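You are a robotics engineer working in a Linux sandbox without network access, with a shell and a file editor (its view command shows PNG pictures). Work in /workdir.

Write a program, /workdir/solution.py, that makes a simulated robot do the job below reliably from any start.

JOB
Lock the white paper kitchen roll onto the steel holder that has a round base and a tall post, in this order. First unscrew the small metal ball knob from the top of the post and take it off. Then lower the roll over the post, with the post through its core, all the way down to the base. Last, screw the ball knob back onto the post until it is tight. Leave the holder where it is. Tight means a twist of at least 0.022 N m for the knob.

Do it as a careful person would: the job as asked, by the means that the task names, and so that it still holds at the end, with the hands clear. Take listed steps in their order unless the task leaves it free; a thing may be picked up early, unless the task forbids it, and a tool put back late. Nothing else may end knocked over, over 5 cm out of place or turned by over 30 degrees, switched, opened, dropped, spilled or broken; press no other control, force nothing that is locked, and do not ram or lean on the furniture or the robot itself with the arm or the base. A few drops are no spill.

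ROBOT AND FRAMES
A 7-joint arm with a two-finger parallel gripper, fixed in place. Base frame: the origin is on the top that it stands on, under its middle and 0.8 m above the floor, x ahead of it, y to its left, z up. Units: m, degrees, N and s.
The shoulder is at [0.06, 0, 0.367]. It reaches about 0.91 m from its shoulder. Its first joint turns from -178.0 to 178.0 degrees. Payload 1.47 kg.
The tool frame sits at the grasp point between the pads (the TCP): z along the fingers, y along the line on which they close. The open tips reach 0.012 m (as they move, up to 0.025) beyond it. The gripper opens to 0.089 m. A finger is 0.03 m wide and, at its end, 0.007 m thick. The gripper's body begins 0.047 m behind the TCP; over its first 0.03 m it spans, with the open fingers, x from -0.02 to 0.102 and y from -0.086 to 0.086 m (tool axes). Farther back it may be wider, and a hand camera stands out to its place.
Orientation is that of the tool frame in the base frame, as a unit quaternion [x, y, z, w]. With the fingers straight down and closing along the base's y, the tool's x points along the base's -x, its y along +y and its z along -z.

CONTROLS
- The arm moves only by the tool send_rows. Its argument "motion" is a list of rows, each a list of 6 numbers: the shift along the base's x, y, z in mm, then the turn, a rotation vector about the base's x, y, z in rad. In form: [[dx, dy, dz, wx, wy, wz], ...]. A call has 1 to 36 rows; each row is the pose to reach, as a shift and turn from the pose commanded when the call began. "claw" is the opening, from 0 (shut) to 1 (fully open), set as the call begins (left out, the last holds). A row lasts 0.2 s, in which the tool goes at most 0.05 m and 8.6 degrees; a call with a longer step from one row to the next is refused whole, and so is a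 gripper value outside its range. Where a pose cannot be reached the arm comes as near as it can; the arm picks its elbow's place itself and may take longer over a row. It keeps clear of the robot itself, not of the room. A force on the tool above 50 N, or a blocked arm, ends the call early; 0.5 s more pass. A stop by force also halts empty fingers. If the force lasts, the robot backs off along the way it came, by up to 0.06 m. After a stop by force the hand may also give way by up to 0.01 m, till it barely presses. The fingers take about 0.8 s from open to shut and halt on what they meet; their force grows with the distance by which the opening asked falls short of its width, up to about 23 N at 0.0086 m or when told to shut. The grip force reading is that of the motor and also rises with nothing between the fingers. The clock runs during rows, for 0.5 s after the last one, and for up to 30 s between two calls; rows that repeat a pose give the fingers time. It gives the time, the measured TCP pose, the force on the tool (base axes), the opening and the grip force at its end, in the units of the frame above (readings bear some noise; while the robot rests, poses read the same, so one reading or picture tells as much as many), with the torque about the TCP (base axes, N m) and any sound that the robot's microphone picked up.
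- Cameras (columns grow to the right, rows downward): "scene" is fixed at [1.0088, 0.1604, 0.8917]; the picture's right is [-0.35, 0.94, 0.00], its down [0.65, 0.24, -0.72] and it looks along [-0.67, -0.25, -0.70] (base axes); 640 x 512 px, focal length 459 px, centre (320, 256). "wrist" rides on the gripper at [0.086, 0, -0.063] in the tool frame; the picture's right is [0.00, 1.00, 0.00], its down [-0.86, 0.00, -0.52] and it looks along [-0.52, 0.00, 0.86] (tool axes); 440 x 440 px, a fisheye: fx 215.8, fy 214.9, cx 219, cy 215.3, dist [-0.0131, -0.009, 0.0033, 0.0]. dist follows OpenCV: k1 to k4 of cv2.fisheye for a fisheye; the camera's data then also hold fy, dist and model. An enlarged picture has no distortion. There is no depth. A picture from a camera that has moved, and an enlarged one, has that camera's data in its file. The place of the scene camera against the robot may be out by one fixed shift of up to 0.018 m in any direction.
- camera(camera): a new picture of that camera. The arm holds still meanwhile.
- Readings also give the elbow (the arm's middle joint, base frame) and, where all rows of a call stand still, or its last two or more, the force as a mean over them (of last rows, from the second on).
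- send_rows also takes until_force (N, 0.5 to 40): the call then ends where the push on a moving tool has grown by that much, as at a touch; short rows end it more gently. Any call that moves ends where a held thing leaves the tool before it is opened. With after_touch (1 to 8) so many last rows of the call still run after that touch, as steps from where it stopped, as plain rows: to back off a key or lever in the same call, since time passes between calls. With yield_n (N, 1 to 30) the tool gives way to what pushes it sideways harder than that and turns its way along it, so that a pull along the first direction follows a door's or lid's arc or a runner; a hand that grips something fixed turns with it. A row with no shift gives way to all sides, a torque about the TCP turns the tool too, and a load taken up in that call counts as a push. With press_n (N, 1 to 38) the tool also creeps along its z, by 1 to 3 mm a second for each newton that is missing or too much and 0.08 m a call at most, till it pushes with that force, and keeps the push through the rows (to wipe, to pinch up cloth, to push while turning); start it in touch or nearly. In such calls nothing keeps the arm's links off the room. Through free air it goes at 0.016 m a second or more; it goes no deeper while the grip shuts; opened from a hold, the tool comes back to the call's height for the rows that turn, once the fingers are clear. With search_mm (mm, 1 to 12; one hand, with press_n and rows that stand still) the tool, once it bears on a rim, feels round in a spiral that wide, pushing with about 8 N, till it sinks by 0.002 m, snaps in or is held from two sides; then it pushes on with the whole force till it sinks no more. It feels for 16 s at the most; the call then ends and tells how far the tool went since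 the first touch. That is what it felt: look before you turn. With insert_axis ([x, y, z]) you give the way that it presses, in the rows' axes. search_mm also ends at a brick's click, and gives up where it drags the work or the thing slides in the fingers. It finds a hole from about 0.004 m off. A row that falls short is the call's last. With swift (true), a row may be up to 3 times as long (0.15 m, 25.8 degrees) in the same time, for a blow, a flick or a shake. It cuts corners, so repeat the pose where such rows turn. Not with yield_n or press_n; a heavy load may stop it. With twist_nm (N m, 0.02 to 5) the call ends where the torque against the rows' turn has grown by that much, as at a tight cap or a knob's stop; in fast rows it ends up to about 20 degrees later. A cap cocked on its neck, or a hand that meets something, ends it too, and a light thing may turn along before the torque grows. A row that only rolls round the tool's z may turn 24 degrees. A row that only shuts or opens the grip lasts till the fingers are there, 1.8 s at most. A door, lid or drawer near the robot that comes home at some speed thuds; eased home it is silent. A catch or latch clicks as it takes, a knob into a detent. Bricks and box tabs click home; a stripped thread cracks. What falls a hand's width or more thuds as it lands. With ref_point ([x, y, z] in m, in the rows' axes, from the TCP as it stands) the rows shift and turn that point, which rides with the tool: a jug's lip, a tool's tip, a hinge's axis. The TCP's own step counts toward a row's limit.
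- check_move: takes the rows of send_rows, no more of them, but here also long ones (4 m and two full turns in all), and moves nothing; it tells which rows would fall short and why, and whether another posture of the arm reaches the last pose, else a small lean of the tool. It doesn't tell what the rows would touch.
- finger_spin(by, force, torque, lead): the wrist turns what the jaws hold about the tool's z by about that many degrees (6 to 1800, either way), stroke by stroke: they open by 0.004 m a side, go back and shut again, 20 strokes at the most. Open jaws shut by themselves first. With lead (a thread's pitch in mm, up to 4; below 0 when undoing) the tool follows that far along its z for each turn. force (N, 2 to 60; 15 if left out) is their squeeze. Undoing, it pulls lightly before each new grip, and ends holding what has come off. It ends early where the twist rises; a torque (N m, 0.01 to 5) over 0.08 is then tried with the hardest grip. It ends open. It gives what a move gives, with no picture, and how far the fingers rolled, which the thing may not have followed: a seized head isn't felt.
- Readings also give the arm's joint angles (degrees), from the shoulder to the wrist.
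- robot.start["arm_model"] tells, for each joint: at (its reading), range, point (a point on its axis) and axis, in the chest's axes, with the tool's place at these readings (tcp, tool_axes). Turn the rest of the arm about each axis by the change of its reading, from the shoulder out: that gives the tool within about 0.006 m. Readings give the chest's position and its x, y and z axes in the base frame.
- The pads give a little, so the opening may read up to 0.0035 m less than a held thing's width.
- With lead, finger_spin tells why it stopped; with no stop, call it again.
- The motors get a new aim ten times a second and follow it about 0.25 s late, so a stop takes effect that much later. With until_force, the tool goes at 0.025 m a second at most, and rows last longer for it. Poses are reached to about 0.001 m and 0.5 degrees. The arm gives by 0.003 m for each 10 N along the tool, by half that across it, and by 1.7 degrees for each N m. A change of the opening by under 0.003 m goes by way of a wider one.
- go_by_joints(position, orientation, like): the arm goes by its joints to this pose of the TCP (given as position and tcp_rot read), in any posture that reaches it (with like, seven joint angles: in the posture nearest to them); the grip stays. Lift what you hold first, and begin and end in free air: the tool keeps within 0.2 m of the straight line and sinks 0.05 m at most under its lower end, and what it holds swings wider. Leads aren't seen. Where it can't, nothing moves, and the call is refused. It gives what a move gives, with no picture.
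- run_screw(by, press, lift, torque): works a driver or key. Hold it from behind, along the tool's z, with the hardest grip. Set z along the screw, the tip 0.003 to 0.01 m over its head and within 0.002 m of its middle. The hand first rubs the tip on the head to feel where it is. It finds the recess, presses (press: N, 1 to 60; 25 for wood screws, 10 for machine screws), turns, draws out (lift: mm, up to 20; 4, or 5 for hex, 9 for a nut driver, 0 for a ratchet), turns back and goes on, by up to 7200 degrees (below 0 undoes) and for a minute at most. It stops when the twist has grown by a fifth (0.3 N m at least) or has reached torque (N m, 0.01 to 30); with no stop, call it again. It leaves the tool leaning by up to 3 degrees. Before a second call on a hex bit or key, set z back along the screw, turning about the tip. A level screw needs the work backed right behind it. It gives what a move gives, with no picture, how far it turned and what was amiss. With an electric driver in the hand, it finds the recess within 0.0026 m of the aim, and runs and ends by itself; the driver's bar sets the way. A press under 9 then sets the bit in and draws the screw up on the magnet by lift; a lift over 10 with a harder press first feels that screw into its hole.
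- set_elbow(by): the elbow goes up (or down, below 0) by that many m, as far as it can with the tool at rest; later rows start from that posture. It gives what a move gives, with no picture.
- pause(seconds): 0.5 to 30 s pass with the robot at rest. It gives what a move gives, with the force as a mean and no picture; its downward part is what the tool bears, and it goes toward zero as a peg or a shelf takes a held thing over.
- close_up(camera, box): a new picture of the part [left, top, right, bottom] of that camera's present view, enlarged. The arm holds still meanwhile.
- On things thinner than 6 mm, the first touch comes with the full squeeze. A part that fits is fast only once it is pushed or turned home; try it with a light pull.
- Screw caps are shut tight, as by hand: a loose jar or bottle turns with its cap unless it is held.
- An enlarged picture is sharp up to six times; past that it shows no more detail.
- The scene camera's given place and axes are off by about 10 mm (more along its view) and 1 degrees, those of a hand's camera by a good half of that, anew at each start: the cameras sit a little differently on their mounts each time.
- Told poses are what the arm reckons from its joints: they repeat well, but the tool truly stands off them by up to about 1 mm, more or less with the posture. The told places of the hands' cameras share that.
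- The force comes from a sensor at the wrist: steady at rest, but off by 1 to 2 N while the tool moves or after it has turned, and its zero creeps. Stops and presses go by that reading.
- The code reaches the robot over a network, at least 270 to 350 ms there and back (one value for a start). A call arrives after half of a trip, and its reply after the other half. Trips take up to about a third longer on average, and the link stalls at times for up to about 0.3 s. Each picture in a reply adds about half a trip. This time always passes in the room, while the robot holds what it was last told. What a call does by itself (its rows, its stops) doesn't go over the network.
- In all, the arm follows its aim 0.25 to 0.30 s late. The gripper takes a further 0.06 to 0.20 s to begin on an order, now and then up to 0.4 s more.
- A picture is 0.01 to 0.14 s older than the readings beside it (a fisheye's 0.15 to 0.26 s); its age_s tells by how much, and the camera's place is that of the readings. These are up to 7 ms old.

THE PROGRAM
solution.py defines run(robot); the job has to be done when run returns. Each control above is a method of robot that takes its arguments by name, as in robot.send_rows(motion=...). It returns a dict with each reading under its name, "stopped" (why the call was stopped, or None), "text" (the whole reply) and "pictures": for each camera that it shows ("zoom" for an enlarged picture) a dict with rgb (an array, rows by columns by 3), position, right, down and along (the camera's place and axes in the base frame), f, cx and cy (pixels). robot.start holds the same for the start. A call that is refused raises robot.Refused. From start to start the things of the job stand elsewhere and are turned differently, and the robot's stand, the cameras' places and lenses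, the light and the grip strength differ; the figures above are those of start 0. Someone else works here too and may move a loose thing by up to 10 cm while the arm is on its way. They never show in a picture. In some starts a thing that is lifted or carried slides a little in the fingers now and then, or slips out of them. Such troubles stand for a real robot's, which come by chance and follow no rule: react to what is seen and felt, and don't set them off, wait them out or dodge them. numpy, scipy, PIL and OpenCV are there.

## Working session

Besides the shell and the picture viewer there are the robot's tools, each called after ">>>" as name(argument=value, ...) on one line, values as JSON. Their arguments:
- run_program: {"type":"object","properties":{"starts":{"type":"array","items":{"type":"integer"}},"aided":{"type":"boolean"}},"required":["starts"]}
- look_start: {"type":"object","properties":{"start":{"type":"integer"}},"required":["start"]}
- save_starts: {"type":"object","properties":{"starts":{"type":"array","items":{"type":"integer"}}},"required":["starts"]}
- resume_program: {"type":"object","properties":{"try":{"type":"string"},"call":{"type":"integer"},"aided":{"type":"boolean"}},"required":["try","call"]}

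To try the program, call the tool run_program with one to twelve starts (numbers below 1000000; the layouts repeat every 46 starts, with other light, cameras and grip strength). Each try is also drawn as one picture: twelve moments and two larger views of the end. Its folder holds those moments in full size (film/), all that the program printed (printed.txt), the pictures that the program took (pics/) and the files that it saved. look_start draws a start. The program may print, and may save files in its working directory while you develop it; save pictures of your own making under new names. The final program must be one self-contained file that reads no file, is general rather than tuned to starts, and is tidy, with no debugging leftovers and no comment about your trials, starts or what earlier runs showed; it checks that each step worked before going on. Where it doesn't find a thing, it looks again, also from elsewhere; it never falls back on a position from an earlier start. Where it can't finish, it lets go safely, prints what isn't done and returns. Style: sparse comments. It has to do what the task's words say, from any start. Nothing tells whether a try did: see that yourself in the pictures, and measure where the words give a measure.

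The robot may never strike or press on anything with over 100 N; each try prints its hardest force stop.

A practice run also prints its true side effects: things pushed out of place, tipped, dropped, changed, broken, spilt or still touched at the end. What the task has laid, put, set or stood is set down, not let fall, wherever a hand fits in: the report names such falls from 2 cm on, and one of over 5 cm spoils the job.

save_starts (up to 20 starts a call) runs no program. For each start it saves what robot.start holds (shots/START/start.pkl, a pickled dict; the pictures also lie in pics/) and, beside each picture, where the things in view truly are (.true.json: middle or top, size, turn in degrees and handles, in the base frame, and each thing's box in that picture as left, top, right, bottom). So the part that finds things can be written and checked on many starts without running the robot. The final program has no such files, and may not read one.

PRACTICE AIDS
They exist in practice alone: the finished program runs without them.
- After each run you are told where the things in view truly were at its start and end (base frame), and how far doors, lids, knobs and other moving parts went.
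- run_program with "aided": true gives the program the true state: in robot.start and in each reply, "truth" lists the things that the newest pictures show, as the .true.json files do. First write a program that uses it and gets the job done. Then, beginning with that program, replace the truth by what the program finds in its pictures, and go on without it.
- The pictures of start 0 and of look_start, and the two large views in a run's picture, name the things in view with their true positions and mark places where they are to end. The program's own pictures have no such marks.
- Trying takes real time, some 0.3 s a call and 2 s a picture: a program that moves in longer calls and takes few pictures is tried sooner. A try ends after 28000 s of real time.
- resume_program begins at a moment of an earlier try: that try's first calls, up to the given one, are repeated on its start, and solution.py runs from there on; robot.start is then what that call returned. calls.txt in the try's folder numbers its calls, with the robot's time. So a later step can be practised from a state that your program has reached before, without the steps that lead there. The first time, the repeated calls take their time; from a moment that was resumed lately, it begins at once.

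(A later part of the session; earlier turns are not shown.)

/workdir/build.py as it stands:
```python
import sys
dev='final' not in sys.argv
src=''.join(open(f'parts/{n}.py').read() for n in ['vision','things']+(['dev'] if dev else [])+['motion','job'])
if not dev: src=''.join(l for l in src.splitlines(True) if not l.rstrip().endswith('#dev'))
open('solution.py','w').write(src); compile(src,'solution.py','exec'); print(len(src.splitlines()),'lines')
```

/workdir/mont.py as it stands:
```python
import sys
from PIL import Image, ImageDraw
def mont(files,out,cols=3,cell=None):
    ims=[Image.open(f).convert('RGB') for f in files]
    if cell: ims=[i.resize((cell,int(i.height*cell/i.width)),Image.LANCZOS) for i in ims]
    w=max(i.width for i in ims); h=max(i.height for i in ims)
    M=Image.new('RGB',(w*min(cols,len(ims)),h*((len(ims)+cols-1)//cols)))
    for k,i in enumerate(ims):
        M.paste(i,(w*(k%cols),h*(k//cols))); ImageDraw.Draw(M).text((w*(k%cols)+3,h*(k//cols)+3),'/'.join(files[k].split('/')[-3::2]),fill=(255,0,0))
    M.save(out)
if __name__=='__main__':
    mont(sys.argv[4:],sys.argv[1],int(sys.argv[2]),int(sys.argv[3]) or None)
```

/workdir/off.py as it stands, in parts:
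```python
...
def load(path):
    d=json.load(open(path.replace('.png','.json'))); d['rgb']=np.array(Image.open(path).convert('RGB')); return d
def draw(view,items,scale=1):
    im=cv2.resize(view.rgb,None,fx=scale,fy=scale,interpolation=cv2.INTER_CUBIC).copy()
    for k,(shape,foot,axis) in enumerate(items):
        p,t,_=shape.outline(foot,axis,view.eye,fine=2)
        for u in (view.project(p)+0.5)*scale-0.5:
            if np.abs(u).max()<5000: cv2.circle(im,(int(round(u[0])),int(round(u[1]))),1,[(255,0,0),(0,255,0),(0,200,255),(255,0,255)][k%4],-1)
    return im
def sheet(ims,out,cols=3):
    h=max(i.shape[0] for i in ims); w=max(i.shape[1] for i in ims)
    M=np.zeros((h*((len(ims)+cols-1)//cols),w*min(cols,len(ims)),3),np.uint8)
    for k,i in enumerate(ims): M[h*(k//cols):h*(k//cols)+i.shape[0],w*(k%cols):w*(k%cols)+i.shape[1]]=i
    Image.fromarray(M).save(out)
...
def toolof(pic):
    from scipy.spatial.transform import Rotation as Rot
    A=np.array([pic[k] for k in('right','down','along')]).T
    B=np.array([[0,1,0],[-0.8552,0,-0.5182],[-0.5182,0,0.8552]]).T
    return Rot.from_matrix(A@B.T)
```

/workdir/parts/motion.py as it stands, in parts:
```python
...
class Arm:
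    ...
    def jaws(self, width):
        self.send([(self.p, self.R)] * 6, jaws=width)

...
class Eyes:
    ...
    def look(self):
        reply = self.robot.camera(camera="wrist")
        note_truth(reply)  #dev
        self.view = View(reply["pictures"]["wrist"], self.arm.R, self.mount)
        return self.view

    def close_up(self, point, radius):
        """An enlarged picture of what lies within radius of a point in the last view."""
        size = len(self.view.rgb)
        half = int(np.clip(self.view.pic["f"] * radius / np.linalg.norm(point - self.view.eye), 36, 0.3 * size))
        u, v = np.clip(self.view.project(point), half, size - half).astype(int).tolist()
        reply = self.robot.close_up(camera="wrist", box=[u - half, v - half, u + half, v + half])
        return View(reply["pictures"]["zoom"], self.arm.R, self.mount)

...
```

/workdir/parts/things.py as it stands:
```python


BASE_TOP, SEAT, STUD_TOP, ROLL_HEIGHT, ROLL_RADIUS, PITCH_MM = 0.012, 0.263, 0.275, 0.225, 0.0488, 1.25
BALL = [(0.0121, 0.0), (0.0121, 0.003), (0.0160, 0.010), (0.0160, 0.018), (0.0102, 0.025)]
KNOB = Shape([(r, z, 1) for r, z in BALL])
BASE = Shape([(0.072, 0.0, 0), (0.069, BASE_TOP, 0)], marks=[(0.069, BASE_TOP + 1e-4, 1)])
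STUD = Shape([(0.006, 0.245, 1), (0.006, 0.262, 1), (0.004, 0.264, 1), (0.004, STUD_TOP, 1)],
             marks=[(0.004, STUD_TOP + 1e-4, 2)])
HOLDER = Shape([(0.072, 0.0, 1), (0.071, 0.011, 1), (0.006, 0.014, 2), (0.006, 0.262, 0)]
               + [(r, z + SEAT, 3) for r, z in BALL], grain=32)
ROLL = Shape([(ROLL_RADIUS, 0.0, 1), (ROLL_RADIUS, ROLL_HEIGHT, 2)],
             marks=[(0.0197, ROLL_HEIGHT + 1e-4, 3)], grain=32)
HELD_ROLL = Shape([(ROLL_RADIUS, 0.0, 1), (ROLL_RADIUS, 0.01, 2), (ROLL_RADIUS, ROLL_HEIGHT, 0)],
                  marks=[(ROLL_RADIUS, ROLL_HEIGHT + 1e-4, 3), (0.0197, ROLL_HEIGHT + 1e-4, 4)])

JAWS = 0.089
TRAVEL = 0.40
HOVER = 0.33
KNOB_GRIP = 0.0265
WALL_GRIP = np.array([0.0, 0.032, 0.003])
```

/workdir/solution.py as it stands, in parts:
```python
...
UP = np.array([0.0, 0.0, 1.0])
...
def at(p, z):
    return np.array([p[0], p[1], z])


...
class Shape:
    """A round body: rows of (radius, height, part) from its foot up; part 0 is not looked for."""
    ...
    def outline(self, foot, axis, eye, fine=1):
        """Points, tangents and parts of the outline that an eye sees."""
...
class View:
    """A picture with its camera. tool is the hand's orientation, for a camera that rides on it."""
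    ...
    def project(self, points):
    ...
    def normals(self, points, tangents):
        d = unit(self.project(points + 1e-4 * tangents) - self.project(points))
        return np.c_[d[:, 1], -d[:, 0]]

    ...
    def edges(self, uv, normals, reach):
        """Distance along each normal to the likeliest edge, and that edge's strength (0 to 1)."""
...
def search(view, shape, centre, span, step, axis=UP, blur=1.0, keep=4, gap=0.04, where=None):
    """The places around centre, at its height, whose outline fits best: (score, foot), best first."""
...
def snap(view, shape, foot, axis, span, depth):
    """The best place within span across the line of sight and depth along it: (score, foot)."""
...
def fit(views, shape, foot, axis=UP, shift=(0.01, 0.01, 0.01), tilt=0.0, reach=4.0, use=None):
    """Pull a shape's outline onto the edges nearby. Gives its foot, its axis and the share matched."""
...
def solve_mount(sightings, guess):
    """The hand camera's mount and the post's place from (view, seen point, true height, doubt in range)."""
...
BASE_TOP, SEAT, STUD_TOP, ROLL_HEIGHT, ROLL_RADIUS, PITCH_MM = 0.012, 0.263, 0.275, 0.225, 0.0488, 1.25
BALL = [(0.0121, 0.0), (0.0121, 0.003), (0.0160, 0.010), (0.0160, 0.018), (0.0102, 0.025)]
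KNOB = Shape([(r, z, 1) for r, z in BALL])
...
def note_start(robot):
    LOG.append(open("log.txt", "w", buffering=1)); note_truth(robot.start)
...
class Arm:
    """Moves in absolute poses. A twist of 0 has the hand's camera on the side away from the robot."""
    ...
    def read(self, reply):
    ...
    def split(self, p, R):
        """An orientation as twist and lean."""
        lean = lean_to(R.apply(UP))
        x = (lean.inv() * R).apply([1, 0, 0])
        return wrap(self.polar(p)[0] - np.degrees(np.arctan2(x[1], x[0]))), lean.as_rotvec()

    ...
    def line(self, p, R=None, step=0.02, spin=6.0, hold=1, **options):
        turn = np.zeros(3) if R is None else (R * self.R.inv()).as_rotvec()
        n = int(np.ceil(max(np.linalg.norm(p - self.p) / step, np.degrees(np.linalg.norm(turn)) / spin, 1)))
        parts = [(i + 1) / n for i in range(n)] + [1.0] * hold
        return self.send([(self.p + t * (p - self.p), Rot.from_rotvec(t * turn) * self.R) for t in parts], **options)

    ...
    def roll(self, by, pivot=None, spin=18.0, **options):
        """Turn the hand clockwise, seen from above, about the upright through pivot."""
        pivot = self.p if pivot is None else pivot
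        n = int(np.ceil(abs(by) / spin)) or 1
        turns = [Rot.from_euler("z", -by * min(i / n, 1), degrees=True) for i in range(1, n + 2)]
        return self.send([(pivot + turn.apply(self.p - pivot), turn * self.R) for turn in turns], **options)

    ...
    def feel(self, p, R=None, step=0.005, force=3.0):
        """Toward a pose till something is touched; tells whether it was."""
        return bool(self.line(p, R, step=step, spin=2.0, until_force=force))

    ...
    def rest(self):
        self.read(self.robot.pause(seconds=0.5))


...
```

View /workdir/a.png

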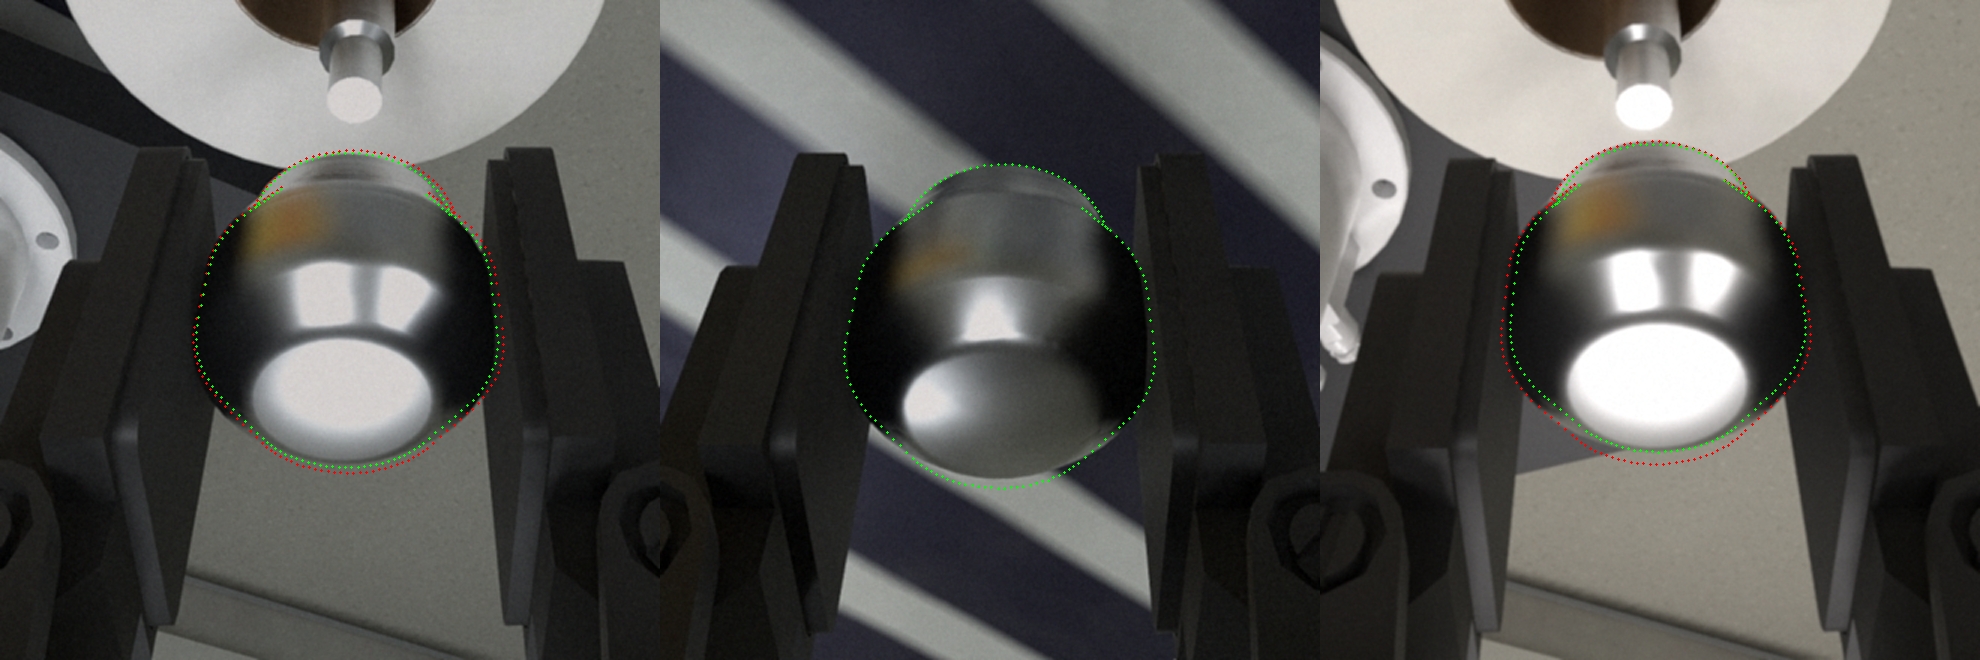

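```bash
cd /workdir && python3 -c "
import json;print([t for t in json.load(open('shots/0/pics/000_scene.true.json')) if 'knob' in t['name']])" 2>/dev/null || ls shots/0/pics; cat > t11.py <<'E'
from solution import *
from off import *
import re,glob,pickle
def mount_of(s):
    l=[l for l in open(f'runs/013_start{s}/log.txt') if l.startswith('mount')][-1]
    return np.array([float(x) for x in re.search(r'\[([^\]]*)\]',l).group(1).split()])
data=[]
for s in (0,4,6,8,15,26):
    feet=[np.array([float(x) for x in re.search(r'\[([^\]]*)\]',l).group(1).split()]) for l in open(f'runs/013_start{s}/log.txt') if l.startswith('measure')]
    R=None
    for f in sorted(glob.glob(f'runs/013_start{s}/pics/*.png')):
        if 'scene' in f: continue
        p=load(f)
        if 'wrist' in f: R=toolof(p); tcp=np.array(p['position'])-R.apply([0.086,0,-0.063]); continue
        v=View(p,R,mount_of(s)); best=(0,None)
        for foot in feet:
            c=foot+0.0125*UP; uv=v.project(c); size=p['f']*0.032/np.linalg.norm(c-v.eye)
            if np.abs(uv-220).max()<110 and 120<size<330 and (c-v.eye)@v.axes[2]>0:
                r=snap(v,KNOB,foot,UP,0.009,0.008)
                if r[0]>best[0]: best=r
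        if best[0]>0.55:
            foot,_,sh=fit([v],KNOB,best[1],shift=[0.005]*3,reach=3)
            data.append((f,v,foot,R,tcp)); print(f,round(best[0],2),round(sh,2),foot,R.inv().apply(foot-tcp))
pickle.dump(data,open('knobs.pkl','wb'))
E
time python3 t11.py | cut -c1-130 | awk 'NR%3==0'
```

```text
000_scene.json
000_scene.png
000_scene.true.json
000_wrist.json
000_wrist.png
000_wrist.true.json
runs/013_start0/pics/018_zoom.png 0.66 0.57 [ 0.3018 -0.0704  0.2635] [-0.0016 -0.0067  0.0675]
runs/013_start0/pics/098_zoom.png 0.85 0.73 [0.5849 0.0444 0.0011] [ 0.0007 -0.0004  0.075 ]
runs/013_start0/pics/132_zoom.png 0.67 0.64 [ 0.3009 -0.07    0.3011] [-0.0016  0.      0.0292]
runs/013_start4/pics/018_zoom.png 0.74 0.64 [ 0.2308 -0.0444  0.2624] [0.0073 0.0071 0.0682]
runs/013_start4/pics/108_zoom.png 0.87 0.46 [ 0.6955 -0.0923  0.0011] [-0.0007  0.0008  0.0751]
runs/013_start4/pics/140_zoom.png 0.67 0.7 [ 0.2302 -0.0458  0.3019] [-0.0014  0.0003  0.0292]
runs/013_start6/pics/019_zoom.png 0.74 0.64 [ 0.1493 -0.1806  0.2626] [-0.0096 -0.0083  0.068 ]
runs/013_start6/pics/099_zoom.png 0.76 0.67 [ 0.4154 -0.2926  0.0014] [ 0.0014 -0.0005  0.0748]
runs/013_start8/pics/008_zoom.png 0.76 0.64 [0.4452 0.0489 0.2626] [-0.0043  0.0083  0.0682]
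runs/013_start8/pics/029_zoom.png 0.71 0.68 [0.4454 0.049  0.2633] [ 0.0003 -0.0001  0.0678]
runs/013_start15/pics/013_zoom.png 0.73 0.59 [ 0.2272 -0.0123  0.264 ] [ 0.0109 -0.0063  0.0666]
runs/013_start26/pics/015_zoom.png 0.68 0.55 [0.009  0.622  0.2629] [0.0064 0.0059 0.0678]
runs/013_start26/pics/054_zoom.png 0.57 0.51 [0.0089 0.6221 0.2633] [ 0.0006 -0.0013  0.068 ]
runs/013_start26/pics/136_zoom.png 0.71 0.74 [0.0096 0.6217 0.3023] [-0.0002 -0.0002  0.0282]
real	0m11.397s
user	0m10.743s
sys	0m1.057s
```

```bash
cd /workdir && head -c 900 shots/0/pics/000_scene.true.json; echo; cat > t12.py <<'E'
from solution import *
from off import *
import pickle
from scipy.optimize import minimize
data=pickle.load(open('knobs.pkl','rb'))
# the dome: bright flat top and facet rings, seen in a few pictures at high zoom
ims=[]
for k in (4,5,6,len(data)-3):
    f,v,foot,R,tcp=data[k]
    g=cv2.resize(v.rgb,None,fx=2,fy=2,interpolation=cv2.INTER_CUBIC).astype(np.float32)
    g=(255*(g/255)**0.55).astype(np.uint8)
    u=(v.project(foot+0.0125*UP)*2).astype(int); u=np.clip(u,330,880-330)
    ims.append(g[u[1]-330:u[1]+330,u[0]-330:u[0]+330]); print(f)
sheet(ims,'a.png',2)
E
python3 t12.py
```

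```text
{"time_s": 0.0, "things": [{"name": "kitchen roll stand", "centre": [0.302, -0.07, 0.138], "size": [0.148, 0.148, 0.275], "yaw": -73.0, "tilt": 0, "foot_top_z": [0.0, 0.275], "box": [299, 237, 357, 336]}, {"name": "kitchen roll", "centre": [0.739, -0.04, 0.113], "size": [0.099, 0.099, 0.225], "yaw": 85.0, "tilt": 0, "foot_top_z": [0.0, 0.225], "box": [218, 399, 289, 512]}, {"name": "knob", "centre": [0.302, -0.07, 0.275], "size": [0.031, 0.033, 0.025], "yaw": -73.0, "tilt": 0, "foot_top_z": [0.263, 0.288], "box": [324, 222, 339, 237]}]}
runs/013_start0/pics/053_zoom.png
runs/013_start0/pics/098_zoom.png
runs/013_start0/pics/113_zoom.png
runs/013_start26/pics/136_zoom.png
```

View /workdir/a.png

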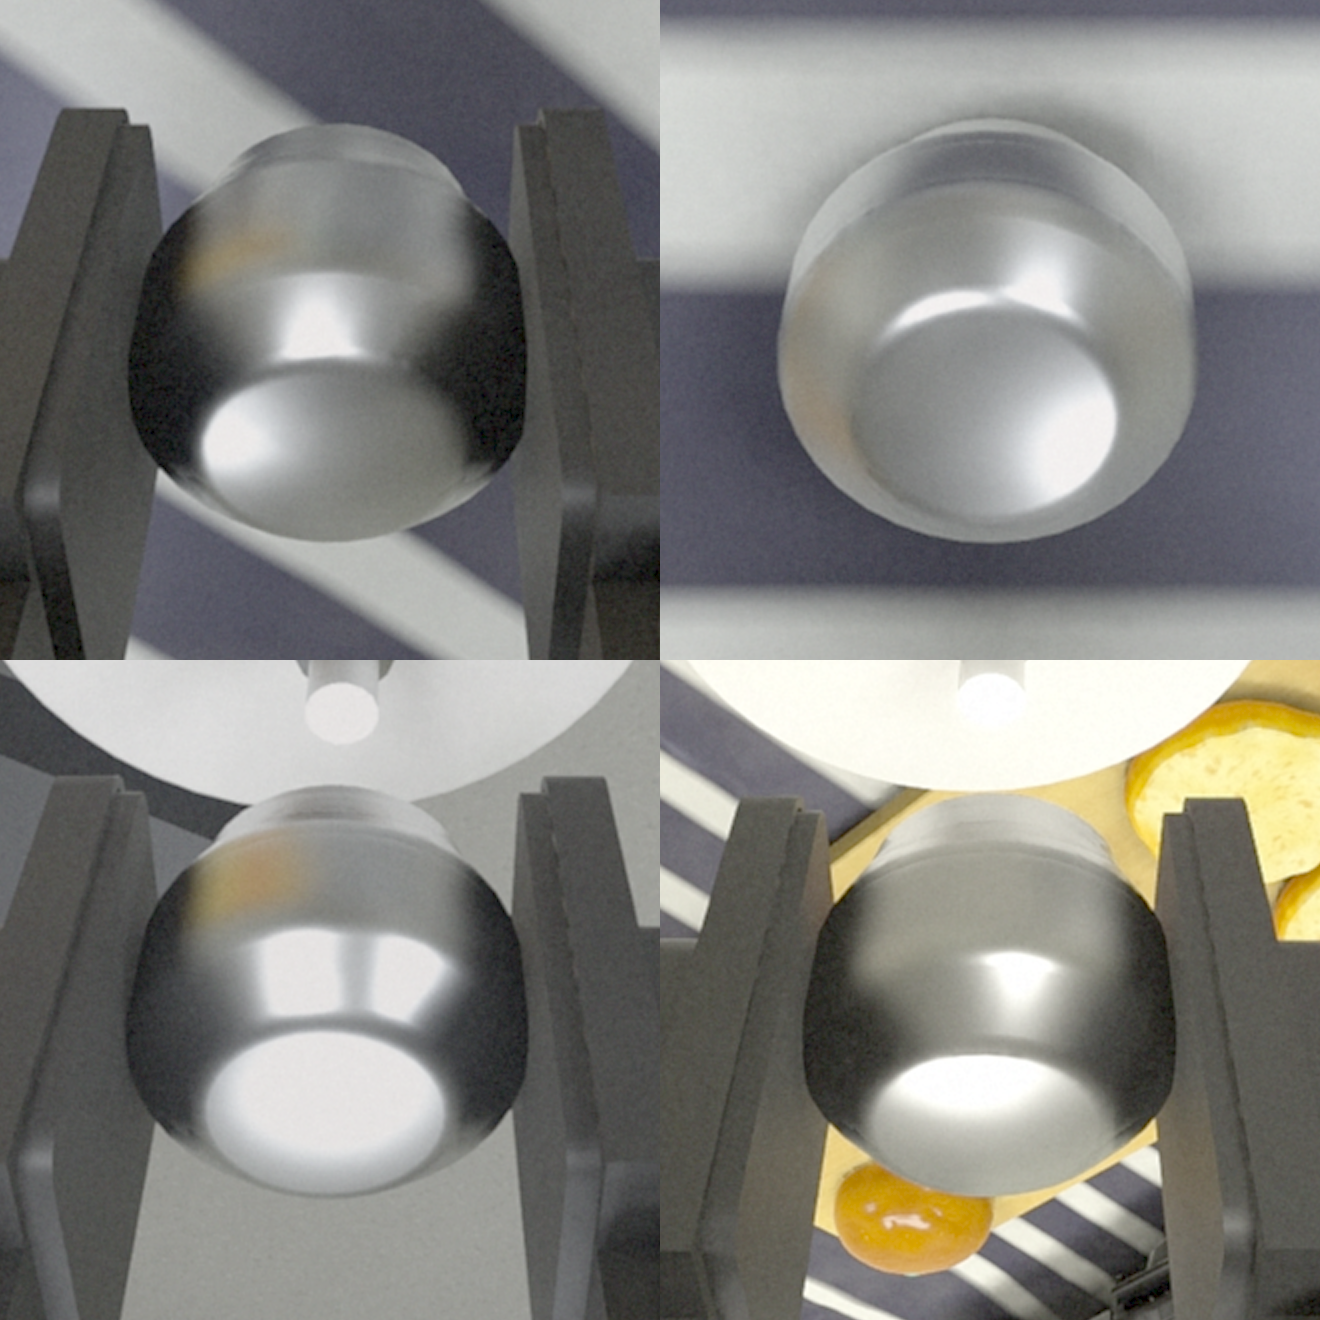

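```bash
cd /workdir && cat > exp.py <<'E'
"""append an experiment to the dev build"""
import sys,subprocess
subprocess.run(['python3','build.py'])
src=open('solution.py').read()+'\n\n'+open(sys.argv[1]).read()
open('solution.py','w').write(src); compile(src,'solution.py','exec')
E
mkdir -p ex && cat > ex/seat.py <<'E'
def run(robot):
    note_start(robot)
    arm = Arm.__new__(Arm); arm.robot = robot; arm.hub = np.array([0.06,0,0.367]); arm.holding=None; arm.read(robot.start)
    post = np.array([0.3018,-0.0699,0]); R = arm.R
    def T(): return [(k,t["centre"],t["tilt"],t["yaw"]) for k,t in TRUTH.items() if k in("knob","stand")]
    for off in [(2.5,0),(0,2.5),(-3.5,0),(0,-3.5),(1.5,0),(0,-1.5),(-1.5,0),(0,1.5)]:
        aim = post - R.apply([0.001,0,0.0262]) + np.r_[off,0]/1000
        arm.line(aim + (STUD_TOP+0.004)*UP, R, step=0.006)
        t = arm.feel(aim + (SEAT+0.002)*UP, R, step=0.0008, force=2.5)
        print(off, "touch", t, "foot z", round(arm.p[2]-0.0262,4), "xy", (arm.p-aim)[:2]*1000+off, arm.force)
        if arm.p[2]-0.0262 > 0.273:
            r = robot.send_rows(motion=[[0]*6]*3, press_n=5, search_mm=4)
            arm.read(r)
            print("   search", r["stopped"], "foot z", round(arm.p[2]-0.0262,4), "xy", (arm.p-aim)[:2]*1000+off, arm.force, T())
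            print("   ", r["text"][:200].replace("\n"," "))
        arm.rest(); f0=arm.force
        t = arm.feel(at(arm.p, 0.315), step=0.002, force=3)
        print("   lift", t, arm.p[2], f0, arm.force)
        if t: break
    aim = post - R.apply([0.001,0,0.0262])
    arm.line(aim + (STUD_TOP+0.004)*UP, R, step=0.006)
    t = arm.feel(aim + (SEAT+0.002)*UP, R, step=0.0008, force=2.5)
    print("touch", t, "foot z", round(arm.p[2]-0.0262,4))
    for k in range(3):
        arm.roll(40, spin=8); arm.rest(); f0=arm.force; z0=arm.p[2]
        arm.line(arm.p+0.0015*UP, step=0.0005, hold=4)
        print("turned", 40*k+40, "pull", f0, arm.force, z0, arm.p[2], T())
        arm.feel(arm.p-0.003*UP, step=0.0005, force=4); print("   back", arm.p[2], arm.force)
E
python3 exp.py ex/seat.py
```

```text
1117 lines
```

>>> resume_program(try="013_start0", call=92, aided=true)

```text
start 0: the program ran to its end; ended at 400 s after 19 calls; force stops 0; side effects: roll stand/cap is still touched; picture: runs/014_start0/film.png
truly, at the start (base frame, m): kitchen roll stand middle [0.302, -0.07, 0.138], turned -73.0 degrees; kitchen roll middle [0.739, -0.04, 0.113], turned 85.0 degrees; knob middle [0.302, -0.07, 0.275], turned -73.0 degrees
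truly, at the end (base frame, m): kitchen roll stand middle [0.302, -0.071, 0.138], turned -73.0 degrees; kitchen roll middle [0.304, -0.064, 0.125], turned -17.0 degrees; knob middle [0.302, -0.071, 0.282], turned 72.0 degrees; bun bottom middle [0.268, 0.218, 0.028]; tomato slice middle [0.394, 0.21, 0.022]
(2.5, 0) touch True foot z 0.2749 xy [ 2.79   -0.0704] [0.  0.1 0.4]
   search stopped in row 3: it sank and bears again, or is held from two sides; the commanded pose is now the measured one foot z 0.2698 xy [0.49   0.0296] [-0.33  0.28  3.97] [('stand', [0.302, -0.07, 0.138], 0, -73.0), ('knob', [0.302, -0.07, 0.282], 0, -163.0)]
    t: 366.2 position: [0.3014, -0.0703, 0.296] tcp_rot: [0.969, 0.248, 0.003, -0.001] contact_force: [0.2, -0.3, 0.6] mean force: [-0.33, 0.28, 3.97] ft_torque: [0.05, -0.02, -0.01] opening: 0.032 grippe
   lift True 0.2961 [ 0.08 -0.09  0.36] [-0.1  0.1 -0.4]
touch True foot z 0.2699
turned 40 pull [-0.49  3.52  0.8 ] [ 0.33  2.89 -1.28] 0.2961 0.2962 [('stand', [0.302, -0.07, 0.138], 0, -73.0), ('knob', [0.302, -0.07, 0.282], 0, 153.0)]
   back 0.2961 [0.  0.2 0.3]
turned 80 pull [1.31 1.91 0.24] [ 1.12  1.1  -4.23] 0.2961 0.2962 [('stand', [0.302, -0.07, 0.138], 0, -73.0), ('knob', [0.301, -0.071, 0.282], 0, 112.0)]
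   back 0.2961 [1.7 2.2 0.8]
turned 120 pull [2.56 1.74 1.31] [ 2.39  1.16 -0.26] 0.296 0.2961 [('stand', [0.302, -0.071, 0.138], 0, -73.0), ('knob', [0.301, -0.071, 0.282], 0, 72.0)]
   back 0.2959 [ 2.6  1.  -0.3]
```

```bash
cd /workdir && python3 build.py && cat > t12.py <<'E'
from solution import *
from off import *
import pickle
from multiprocessing import Pool
data=pickle.load(open('knobs.pkl','rb'))
def mk(x): return Shape([(x[0],0,1),(x[0],x[1],1),(0.016,x[2],1),(0.016,x[3],1),(x[4],0.025,1)])
def one(a):
    x,k=a; f,v,foot,R,tcp=data[k]; S=mk(x)
    foot,_,sh=fit([v],S,foot,shift=[0.005]*3,reach=5)
    p,t,_=S.outline(foot,UP,v.eye,fine=3); gap,st=v.edges(v.project(p),v.normals(p,t),3)
    return np.mean(st*np.exp(-0.5*(gap/1.2)**2)),foot
if __name__=='__main__':
    P=Pool(8)
    def ev(x): 
        r=P.map(one,[(x,k) for k in range(len(data))]); return np.mean([a for a,b in r]),[b for a,b in r]
    x=np.array([0.0121,0.003,0.010,0.018,0.0102]); best,feet=ev(x); print(best)
    for step in (0.001,0.0005,0.00025):
        imp=True
        while imp:
            imp=False
            for i in range(5):
                for d in (step,-step):
                    y=x.copy(); y[i]+=d; s,f=ev(y)
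                    if s>best+1e-4: x,best,feet,imp=y,s,f,True; break
        print(step,best,x)
    for (f,v,_,R,tcp),foot in zip(data,feet):
        h=R.inv().apply(foot-tcp)
        if h[2]<0.04: print(f[5:],h)
    print('post z',np.array([f[2] for f in feet if 0.25<f[2]<0.27]).round(4))
    print('table z',np.array([f[2] for f in feet if f[2]<0.02]).round(4))
E
nproc; time OMP_NUM_THREADS=1 python3 t12.py
```

```text
1117 lines
2
0.48368274881355955
0.001 0.5565672961128445 [0.0121 0.004  0.01   0.019  0.0092]
0.0005 0.5949913259497792 [0.0121 0.0055 0.0095 0.0195 0.0102]
0.00025 0.5953005357178913 [0.0121 0.0055 0.0095 0.0198 0.0102]
013_start0/pics/053_zoom.png [-0.0021 -0.0002  0.0291]
013_start0/pics/113_zoom.png [-0.0018 -0.0002  0.0295]
013_start0/pics/122_zoom.png [-0.0018 -0.0002  0.0294]
013_start0/pics/132_zoom.png [-0.0017 -0.0001  0.0294]
013_start4/pics/064_zoom.png [-0.0018  0.0001  0.0289]
013_start4/pics/122_zoom.png [-0.0016  0.0002  0.0294]
013_start4/pics/132_zoom.png [-0.0016  0.0003  0.0293]
013_start4/pics/140_zoom.png [-0.0016  0.0003  0.0293]
013_start6/pics/055_zoom.png [-0.0028  0.0002  0.0305]
013_start6/pics/134_zoom.png [-0.0007  0.0001  0.0319]
013_start8/pics/052_zoom.png [-0.0026 -0.0002  0.0345]
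013_start26/pics/081_zoom.png [-0.0016 -0.0001  0.0286]
013_start26/pics/136_zoom.png [-0.0004 -0.0001  0.0282]
013_start26/pics/145_zoom.png [-0.0004 -0.0001  0.0283]
013_start26/pics/155_zoom.png [-0.0004 -0.0001  0.0281]
post z [0.2596 0.2597 0.2597 0.2597 0.2602 0.2599 0.2598 0.2602 0.2596 0.2598 0.2597 0.2599 0.2603 0.2599 0.2607 0.2598 0.2596 0.2594 0.26   0.2599 0.2614 0.2616 0.2615 0.2608]
table z [-0.0028 -0.0026 -0.003  -0.0025 -0.0013]
real	0m31.251s
user	0m58.510s
sys	0m0.790s
```

```bash
cd /workdir && sed -i 's/^BALL = .*/BALL = [(0.0121, 0.0), (0.0121, 0.0055), (0.0160, 0.0095), (0.0160, 0.0197), (0.0102, 0.025)]/' parts/things.py && python3 build.py && cat > t13.py <<'E'
from solution import *
from off import *
import re,glob,pickle
data=pickle.load(open('knobs.pkl','rb'))
def vec(l,k=0): return np.array([float(x) for x in re.findall(r'\[([^\]]*)\]',l)[k].split()])
for s in (0,4,6,8,15,26):
    L=open(f'runs/013_start{s}/log.txt').read().split('\n')
    k=[i for i,l in enumerate(L) if l.startswith('mount')][0]
    feet=[vec(l) for l in L[:k] if l.startswith('measure')][-6:]
    zs=sorted(glob.glob(f'runs/013_start{s}/pics/*.png')); sight=[]; n=0
    for f in zs:
        if 'wrist' in f: R=toolof(load(f))
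        if 'zoom' in f and n<6:
            v=View(load(f),R); shape,z,depth,doubt=((KNOB,SEAT,0.012,0.0012),(BASE,0.0,0.02,0.005))[n%2]
            sc,foot=snap(v,shape,feet[n],UP,0.004,depth); foot,_,sh=fit([v],shape,foot,shift=[depth]*3,reach=3)
            sight.append((v,foot+shape.middle*UP,z+shape.middle,doubt)); n+=1
    m,post,worst=solve_mount(sight,feet[0])
    print(s,'old',vec(L[k]),'new',m,'dpost',post-vec(L[k],1),round(worst,2))
    truth=[re.search(r'array\(\[([^\]]*)\]',l).group(1) for l in L if l.startswith('held knob')]; j=0
    for f,v,foot,R,tcp in data:
        if f'start{s}/' in f and R.inv().apply(foot-tcp)[2]<0.04:
            v.aim(m); sc,foot=snap(v,KNOB,foot,UP,0.005,0.008); foot,_,sh=fit([v],KNOB,foot,shift=[0.008]*3,reach=3)
            print('   ',f[-12:],round(sc,2),round(sh,2),R.inv().apply(foot-tcp),'true',truth[j]); j+=1
E
python3 t13.py
```

```text
1117 lines
0 old [-0.0022  0.0049 -0.0023 -0.0017  0.0056 -0.0015] new [-0.0002  0.0051 -0.0052 -0.0015  0.0024 -0.0014] dpost [ 0.0001 -0.      0.    ] 0.79
    053_zoom.png 0.73 0.72 [-0.0004 -0.      0.0259] true 0.0002, 0.0001, 0.0256
    113_zoom.png 0.79 0.8 [-0.     -0.      0.0263] true 0.001 , 0.0005, 0.0265
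    122_zoom.png 0.79 0.82 [-0.     -0.      0.0262] true  0.0011, -0.0002,  0.026 
    132_zoom.png 0.8 0.79 [0.     0.0001 0.0262] true 0.0009, 0.    , 0.026 
4 old [-0.0082  0.0063  0.0028 -0.007  -0.0066 -0.0014] new [-0.0066  0.0064  0.0001 -0.0065 -0.0086 -0.0015] dpost [-0.0002 -0.0001  0.    ] 1.64
    064_zoom.png 0.81 0.75 [-0.0003  0.0002  0.026 ] true -0.0001, -0.0003,  0.027 
    122_zoom.png 0.85 0.82 [-0.0001  0.0003  0.0265] true  0.0002, -0.0001,  0.0271
    132_zoom.png 0.84 0.85 [-0.0001  0.0004  0.0265] true 0.0004, 0.    , 0.0267
    140_zoom.png 0.83 0.83 [-0.0001  0.0003  0.0265] true 0.0009, 0.    , 0.0268
6 old [ 0.0042 -0.0039 -0.0071  0.0052  0.0054  0.0011] new [ 0.0064 -0.0039 -0.0098  0.0058  0.0021  0.0012] dpost [ 0.0004 -0.0001  0.    ] 1.22
    055_zoom.png 0.79 0.71 [-0.0009  0.0001  0.0275] true -0.    , -0.0002,  0.0266
    134_zoom.png 0.8 0.79 [0.0024 0.0001 0.0272] true  0.003 , -0.0001,  0.027 
8 old [-0.0076  0.0037  0.0095 -0.0104  0.0021 -0.0009] new [-0.0059  0.0036  0.0071 -0.0111 -0.0012 -0.001 ] dpost [ 0.0001 -0.0002  0.    ] 1.5
    052_zoom.png 0.77 0.74 [-0.0012 -0.0003  0.0319] true -0.0015,  0.0002,  0.0317
15 old [ 0.0054 -0.003  -0.0021  0.0025  0.0095  0.0007] new [ 0.0071 -0.0033 -0.0049  0.0011  0.0089  0.0009] dpost [0.0002 0.0003 0.    ] 1.61
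26 old [ 0.0029  0.0032  0.0126 -0.009   0.0001 -0.001 ] new [ 0.0039  0.0033  0.0113 -0.0091 -0.0014 -0.0009] dpost [-0.0001 -0.      0.    ] 1.39
    081_zoom.png 0.81 0.78 [-0.0007 -0.0001  0.0271] true 0.0002, 0.0002, 0.0269
    136_zoom.png 0.82 0.83 [ 0.0004 -0.      0.0268] true 0.0004, 0.    , 0.0262
    145_zoom.png 0.8 0.83 [ 0.0005 -0.      0.0269] true  0.0012, -0.0001,  0.0264
    155_zoom.png 0.82 0.83 [ 0.0005 -0.      0.0267] true 0.0011, 0.0003, 0.0266
```

```bash
cd /workdir && cat > ex/base.py <<'E'
def fake_arm(robot):
    arm = Arm.__new__(Arm); arm.robot = robot; arm.hub = np.array([0.06,0,0.367]); arm.holding=None; arm.read(robot.start); return arm
def T(*names): return [(k,t["centre"],t["tilt"],t["yaw"]) for k,t in TRUTH.items() if k in names]
E
cat ex/base.py > ex/drop.py; cat >> ex/drop.py <<'E'
def run(robot):
    note_start(robot)
    arm = fake_arm(robot); eyes = Eyes(arm); R = arm.R
    rng = np.random.default_rng(1)
    for k in range(12):
        a = np.array([0.60,-0.02,0.33]); d = np.array([-1.0, rng.uniform(-.3,.3), 0]); d/=np.linalg.norm(d)
        step = [0.015,0.03,0.03,0.022][k%4]
        arm.line(a, R, step=0.03)
        rows = [np.r_[d*step*1000*(i+1),0,0,0.03*(i+1)].tolist() for i in range(5)]
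        arm.read(robot.send_rows(motion=rows, claw=0.55))
        eyes.look(); c = np.array(TRUTH["knob"]["centre"])
        print(k, step, T("knob"))
        if TRUTH["knob"]["tilt"] > 5:
            arm.line(at(c,0.075), R, step=0.03); eyes.look(); c = np.array(TRUTH["knob"]["centre"]); eyes.close_up(c, 0.03); print("   ", TRUTH["knob"]); break
        arm.line(at(c,0.06), R, step=0.03); arm.line(at(c,KNOB_GRIP), R, step=0.008); arm.jaws(0); arm.line(at(c,0.1))
E
python3 exp.py ex/drop.py
```

```text
1117 lines
```

>>> resume_program(try="013_start0", call=91, aided=true)

```text
start 0: the program ran to its end; ended at 407 s after 27 calls; force stops 0; side effects: roll stand/cap tipped; roll stand/cap was dropped, not set down; picture: runs/015_start0/film.png
truly, at the start (base frame, m): kitchen roll stand middle [0.302, -0.07, 0.138], turned -73.0 degrees; kitchen roll middle [0.739, -0.04, 0.113], turned 85.0 degrees; knob middle [0.302, -0.07, 0.275], turned -73.0 degrees
truly, at the end (base frame, m): kitchen roll stand middle [0.302, -0.07, 0.138], turned -73.0 degrees; kitchen roll middle [0.304, -0.063, 0.125], turned -16.0 degrees; knob middle [0.5, -0.129, 0.016], turned -111.0 degrees; tomato slice middle [0.394, 0.21, 0.022]; lettuce leaf middle [0.496, 0.237, 0.021], its own corners [[0.445, 0.212, 0.019], [0.529, 0.186, 0.021], [0.524, 0.278, 0.027], [0.449, 0.276, 0.023]], 100% lying open; lettuce leaf middle [0.5, 0.238, 0.025], its own corners [[0.467, 0.195, 0.024], [0.52, 0.19, 0.022], [0.546, 0.275, 0.037], [0.461, 0.268, 0.03]], 100% lying open; bun top middle [0.613, 0.241, 0.031]; bamboo board middle [0.43, 0.276, 0.01], turned 5.0 degrees; bun bottom middle [0.268, 0.218, 0.028]
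0 0.015 [('knob', [0.485, -0.028, 0.013], 0, -168.0)]
1 0.03 [('knob', [0.538, -0.004, 0.013], 0, -151.0)]
2 0.03 [('knob', [0.466, 0.0, 0.013], 0, -174.0)]
3 0.022 [('knob', [0.499, -0.13, 0.016], 90, -111.0)]
    {'name': 'knob', 'centre': [0.5, -0.129, 0.016], 'size': [0.031, 0.033, 0.025], 'yaw': -111.0, 'tilt': 90, 'foot_top_z': [-0.007, 0.038]}
```

```bash
cd /workdir; ls runs/015_start0/pics | grep png | tail -4; python3 mont.py a.png 3 480 $(ls runs/015_start0/pics/*.png | tail -3)
```

```text
128_wrist.png
136_wrist.png
138_wrist.png
139_zoom.png
```

View /workdir/a.png

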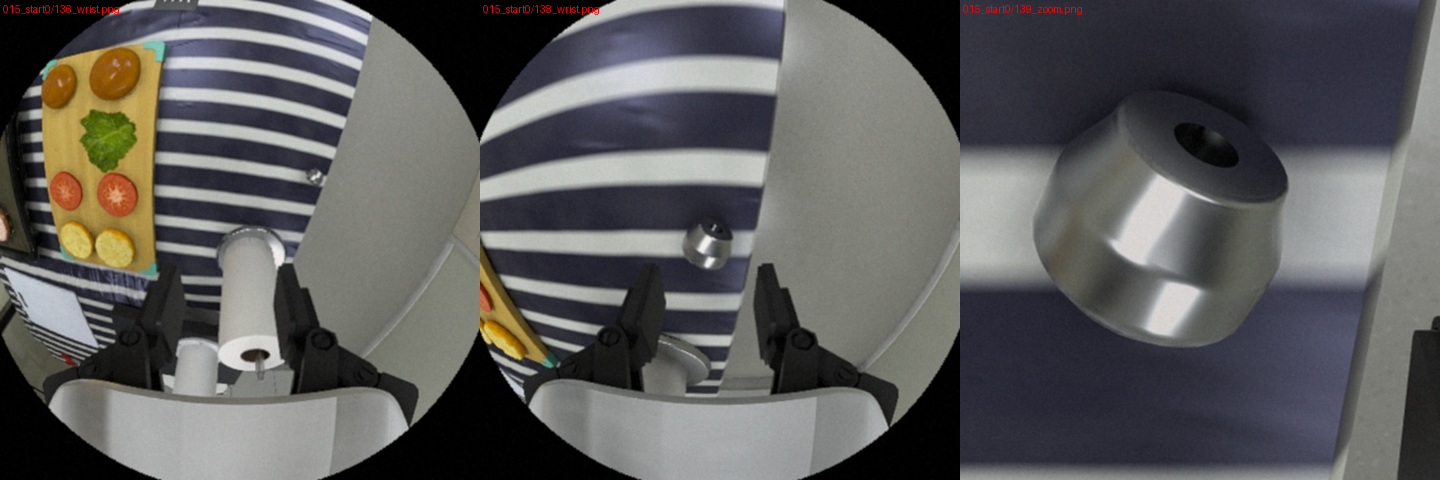

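```bash
cd /workdir && python3 build.py && cat > t14.py <<'E'
from solution import *
from off import *
import pickle,time
st=pickle.load(open('shots/0/start.pkl','rb')); m=st['arm_model']; print({k:(np.round(v,3).tolist() if k in('range','point') else '') for k,v in m.items()})
K=Shape([(r,z,1) for r,z in BALL],marks=[(0.0042,-1e-4,2)])
AX=[UP,-UP]+[np.array([np.cos(a),np.sin(a),0]) for a in np.radians(np.arange(0,360,15))]
def classify(v,c,span=0.005):
    out=[]
    for a in AX:
        s,f=snap(v,K,c-K.middle*a,a,span,0.008); out.append((s,f+K.middle*a,a))
    out.sort(key=lambda o:-o[0]); return out
ims=[]
pw=load('runs/015_start0/pics/138_wrist.png'); v=View(load('runs/015_start0/pics/139_zoom.png'),toolof(pw),np.array([-0.0002,0.0051,-0.0052,-0.0015,0.0024,-0.0014]))
t=time.time(); o=classify(v,np.array([0.5,-0.129,0.016])); print(time.time()-t)
for s,c,a in o[:6]: print(round(s,2),c,a)
s,c,a=o[0]; f,a2,sh=fit([v],K,c-K.middle*a,a,shift=[0.005]*3,tilt=5,reach=4); print(f+K.middle*a2,a2,sh)
ims.append(draw(v,[(K,f,a2)],scale=1.5))
for f,v,foot,R,tcp in pickle.load(open('knobs.pkl','rb')):
    if foot[2]<0.02:
        o=classify(v,foot+0.0125*UP); print(f[5:],[(round(s,2),a.round(1).tolist()) for s,c,a in o[:3]])
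sheet(ims,'a.png')
E
python3 t14.py
```

```text
1117 lines
{'at': '', 'range': [[-175.0, 175.0], [-116.0, 118.0], [-175.0, 175.0], [-3.0, 181.0], [-175.0, 175.0], [-95.0, 178.0], [-175.0, 175.0]], 'point': [[0.06, 0.0, 0.0], [0.06, 0.0, 0.0], [0.003, 0.106, 0.267], [0.03, 0.066, 0.289], [0.214, -0.206, 0.413], [0.214, -0.206, 0.413], [0.256, -0.269, 0.316]], 'axis': '', 'slides': '', 'tcp': '', 'tool_axes': ''}
1.4372758865356445
0.45 [ 0.4986 -0.1286  0.0121] [0. 0. 1.]
0.44 [ 0.5012 -0.13    0.0185] [-0.9659  0.2588  0.    ]
0.44 [ 0.5006 -0.1294  0.0156] [ 0.866 -0.5    0.   ]
0.44 [ 0.5013 -0.1292  0.0168] [0.866 0.5   0.   ]
0.39 [ 0.502  -0.128   0.0178] [-0.866  0.5    0.   ]
0.39 [ 0.4999 -0.1292  0.0144] [ 0.9659 -0.2588  0.    ]
[ 0.4987 -0.1287  0.0122] [0.0546 0.0392 0.9977] 0.4427083333333333
013_start0/pics/098_zoom.png [(0.88, [0.0, 0.0, 1.0]), (0.59, [0.9, -0.5, 0.0]), (0.59, [0.9, 0.5, 0.0])]
013_start4/pics/108_zoom.png [(0.87, [0.0, 0.0, 1.0]), (0.66, [0.7, -0.7, 0.0]), (0.64, [0.5, -0.9, 0.0])]
013_start6/pics/099_zoom.png [(0.81, [0.0, 0.0, 1.0]), (0.62, [0.3, -1.0, 0.0]), (0.6, [1.0, 0.0, 0.0])]
013_start6/pics/120_zoom.png [(0.75, [0.0, 0.0, 1.0]), (0.58, [-0.0, -1.0, 0.0]), (0.55, [0.3, -1.0, 0.0])]
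013_start26/pics/123_zoom.png [(0.62, [0.0, 0.0, 1.0]), (0.44, [0.5, 0.9, 0.0]), (0.44, [-0.7, 0.7, 0.0])]
```

View /workdir/a.png

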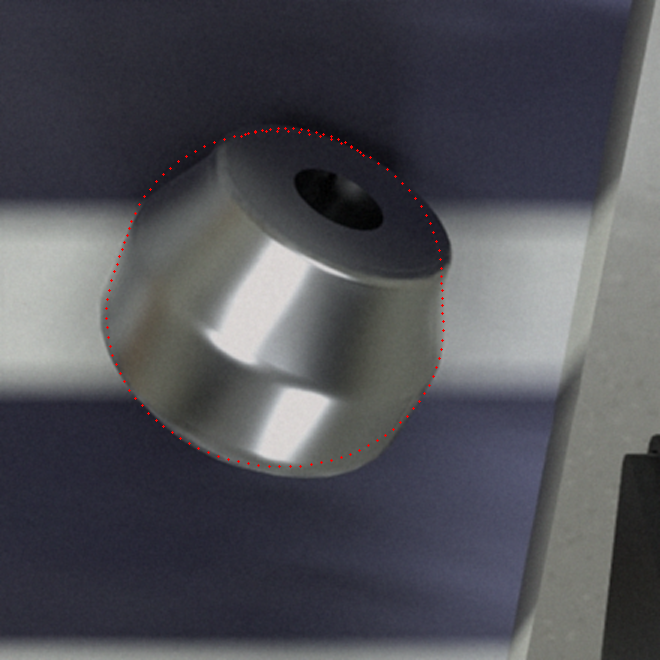

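```bash
cd /workdir && cat > t15.py <<'E'
from solution import *
from off import *
K=Shape([(r,z,1) for r,z in BALL],marks=[(0.0042,-1e-4,2),(0.0121,-1e-4,2),(0.0161,0.0095,1),(0.0161,0.0197,1)])
pw=load('runs/015_start0/pics/138_wrist.png'); v=View(load('runs/015_start0/pics/139_zoom.png'),toolof(pw),np.array([-0.0002,0.0051,-0.0052,-0.0015,0.0024,-0.0014]))
v.rgb=(255*(v.rgb/255)**0.6).astype(np.uint8)
c=np.array([0.5,-0.1293,0.016]); ims=[]
for yaw in (150,159,168):
    a=np.array([np.cos(np.radians(yaw)),np.sin(np.radians(yaw)),0])
    ims.append(draw(v,[(K,c-K.middle*a,a)],scale=2)[130:730,100:700])
sheet(ims,'a.png')
E
python3 t15.py
```

```text
(no output)
```

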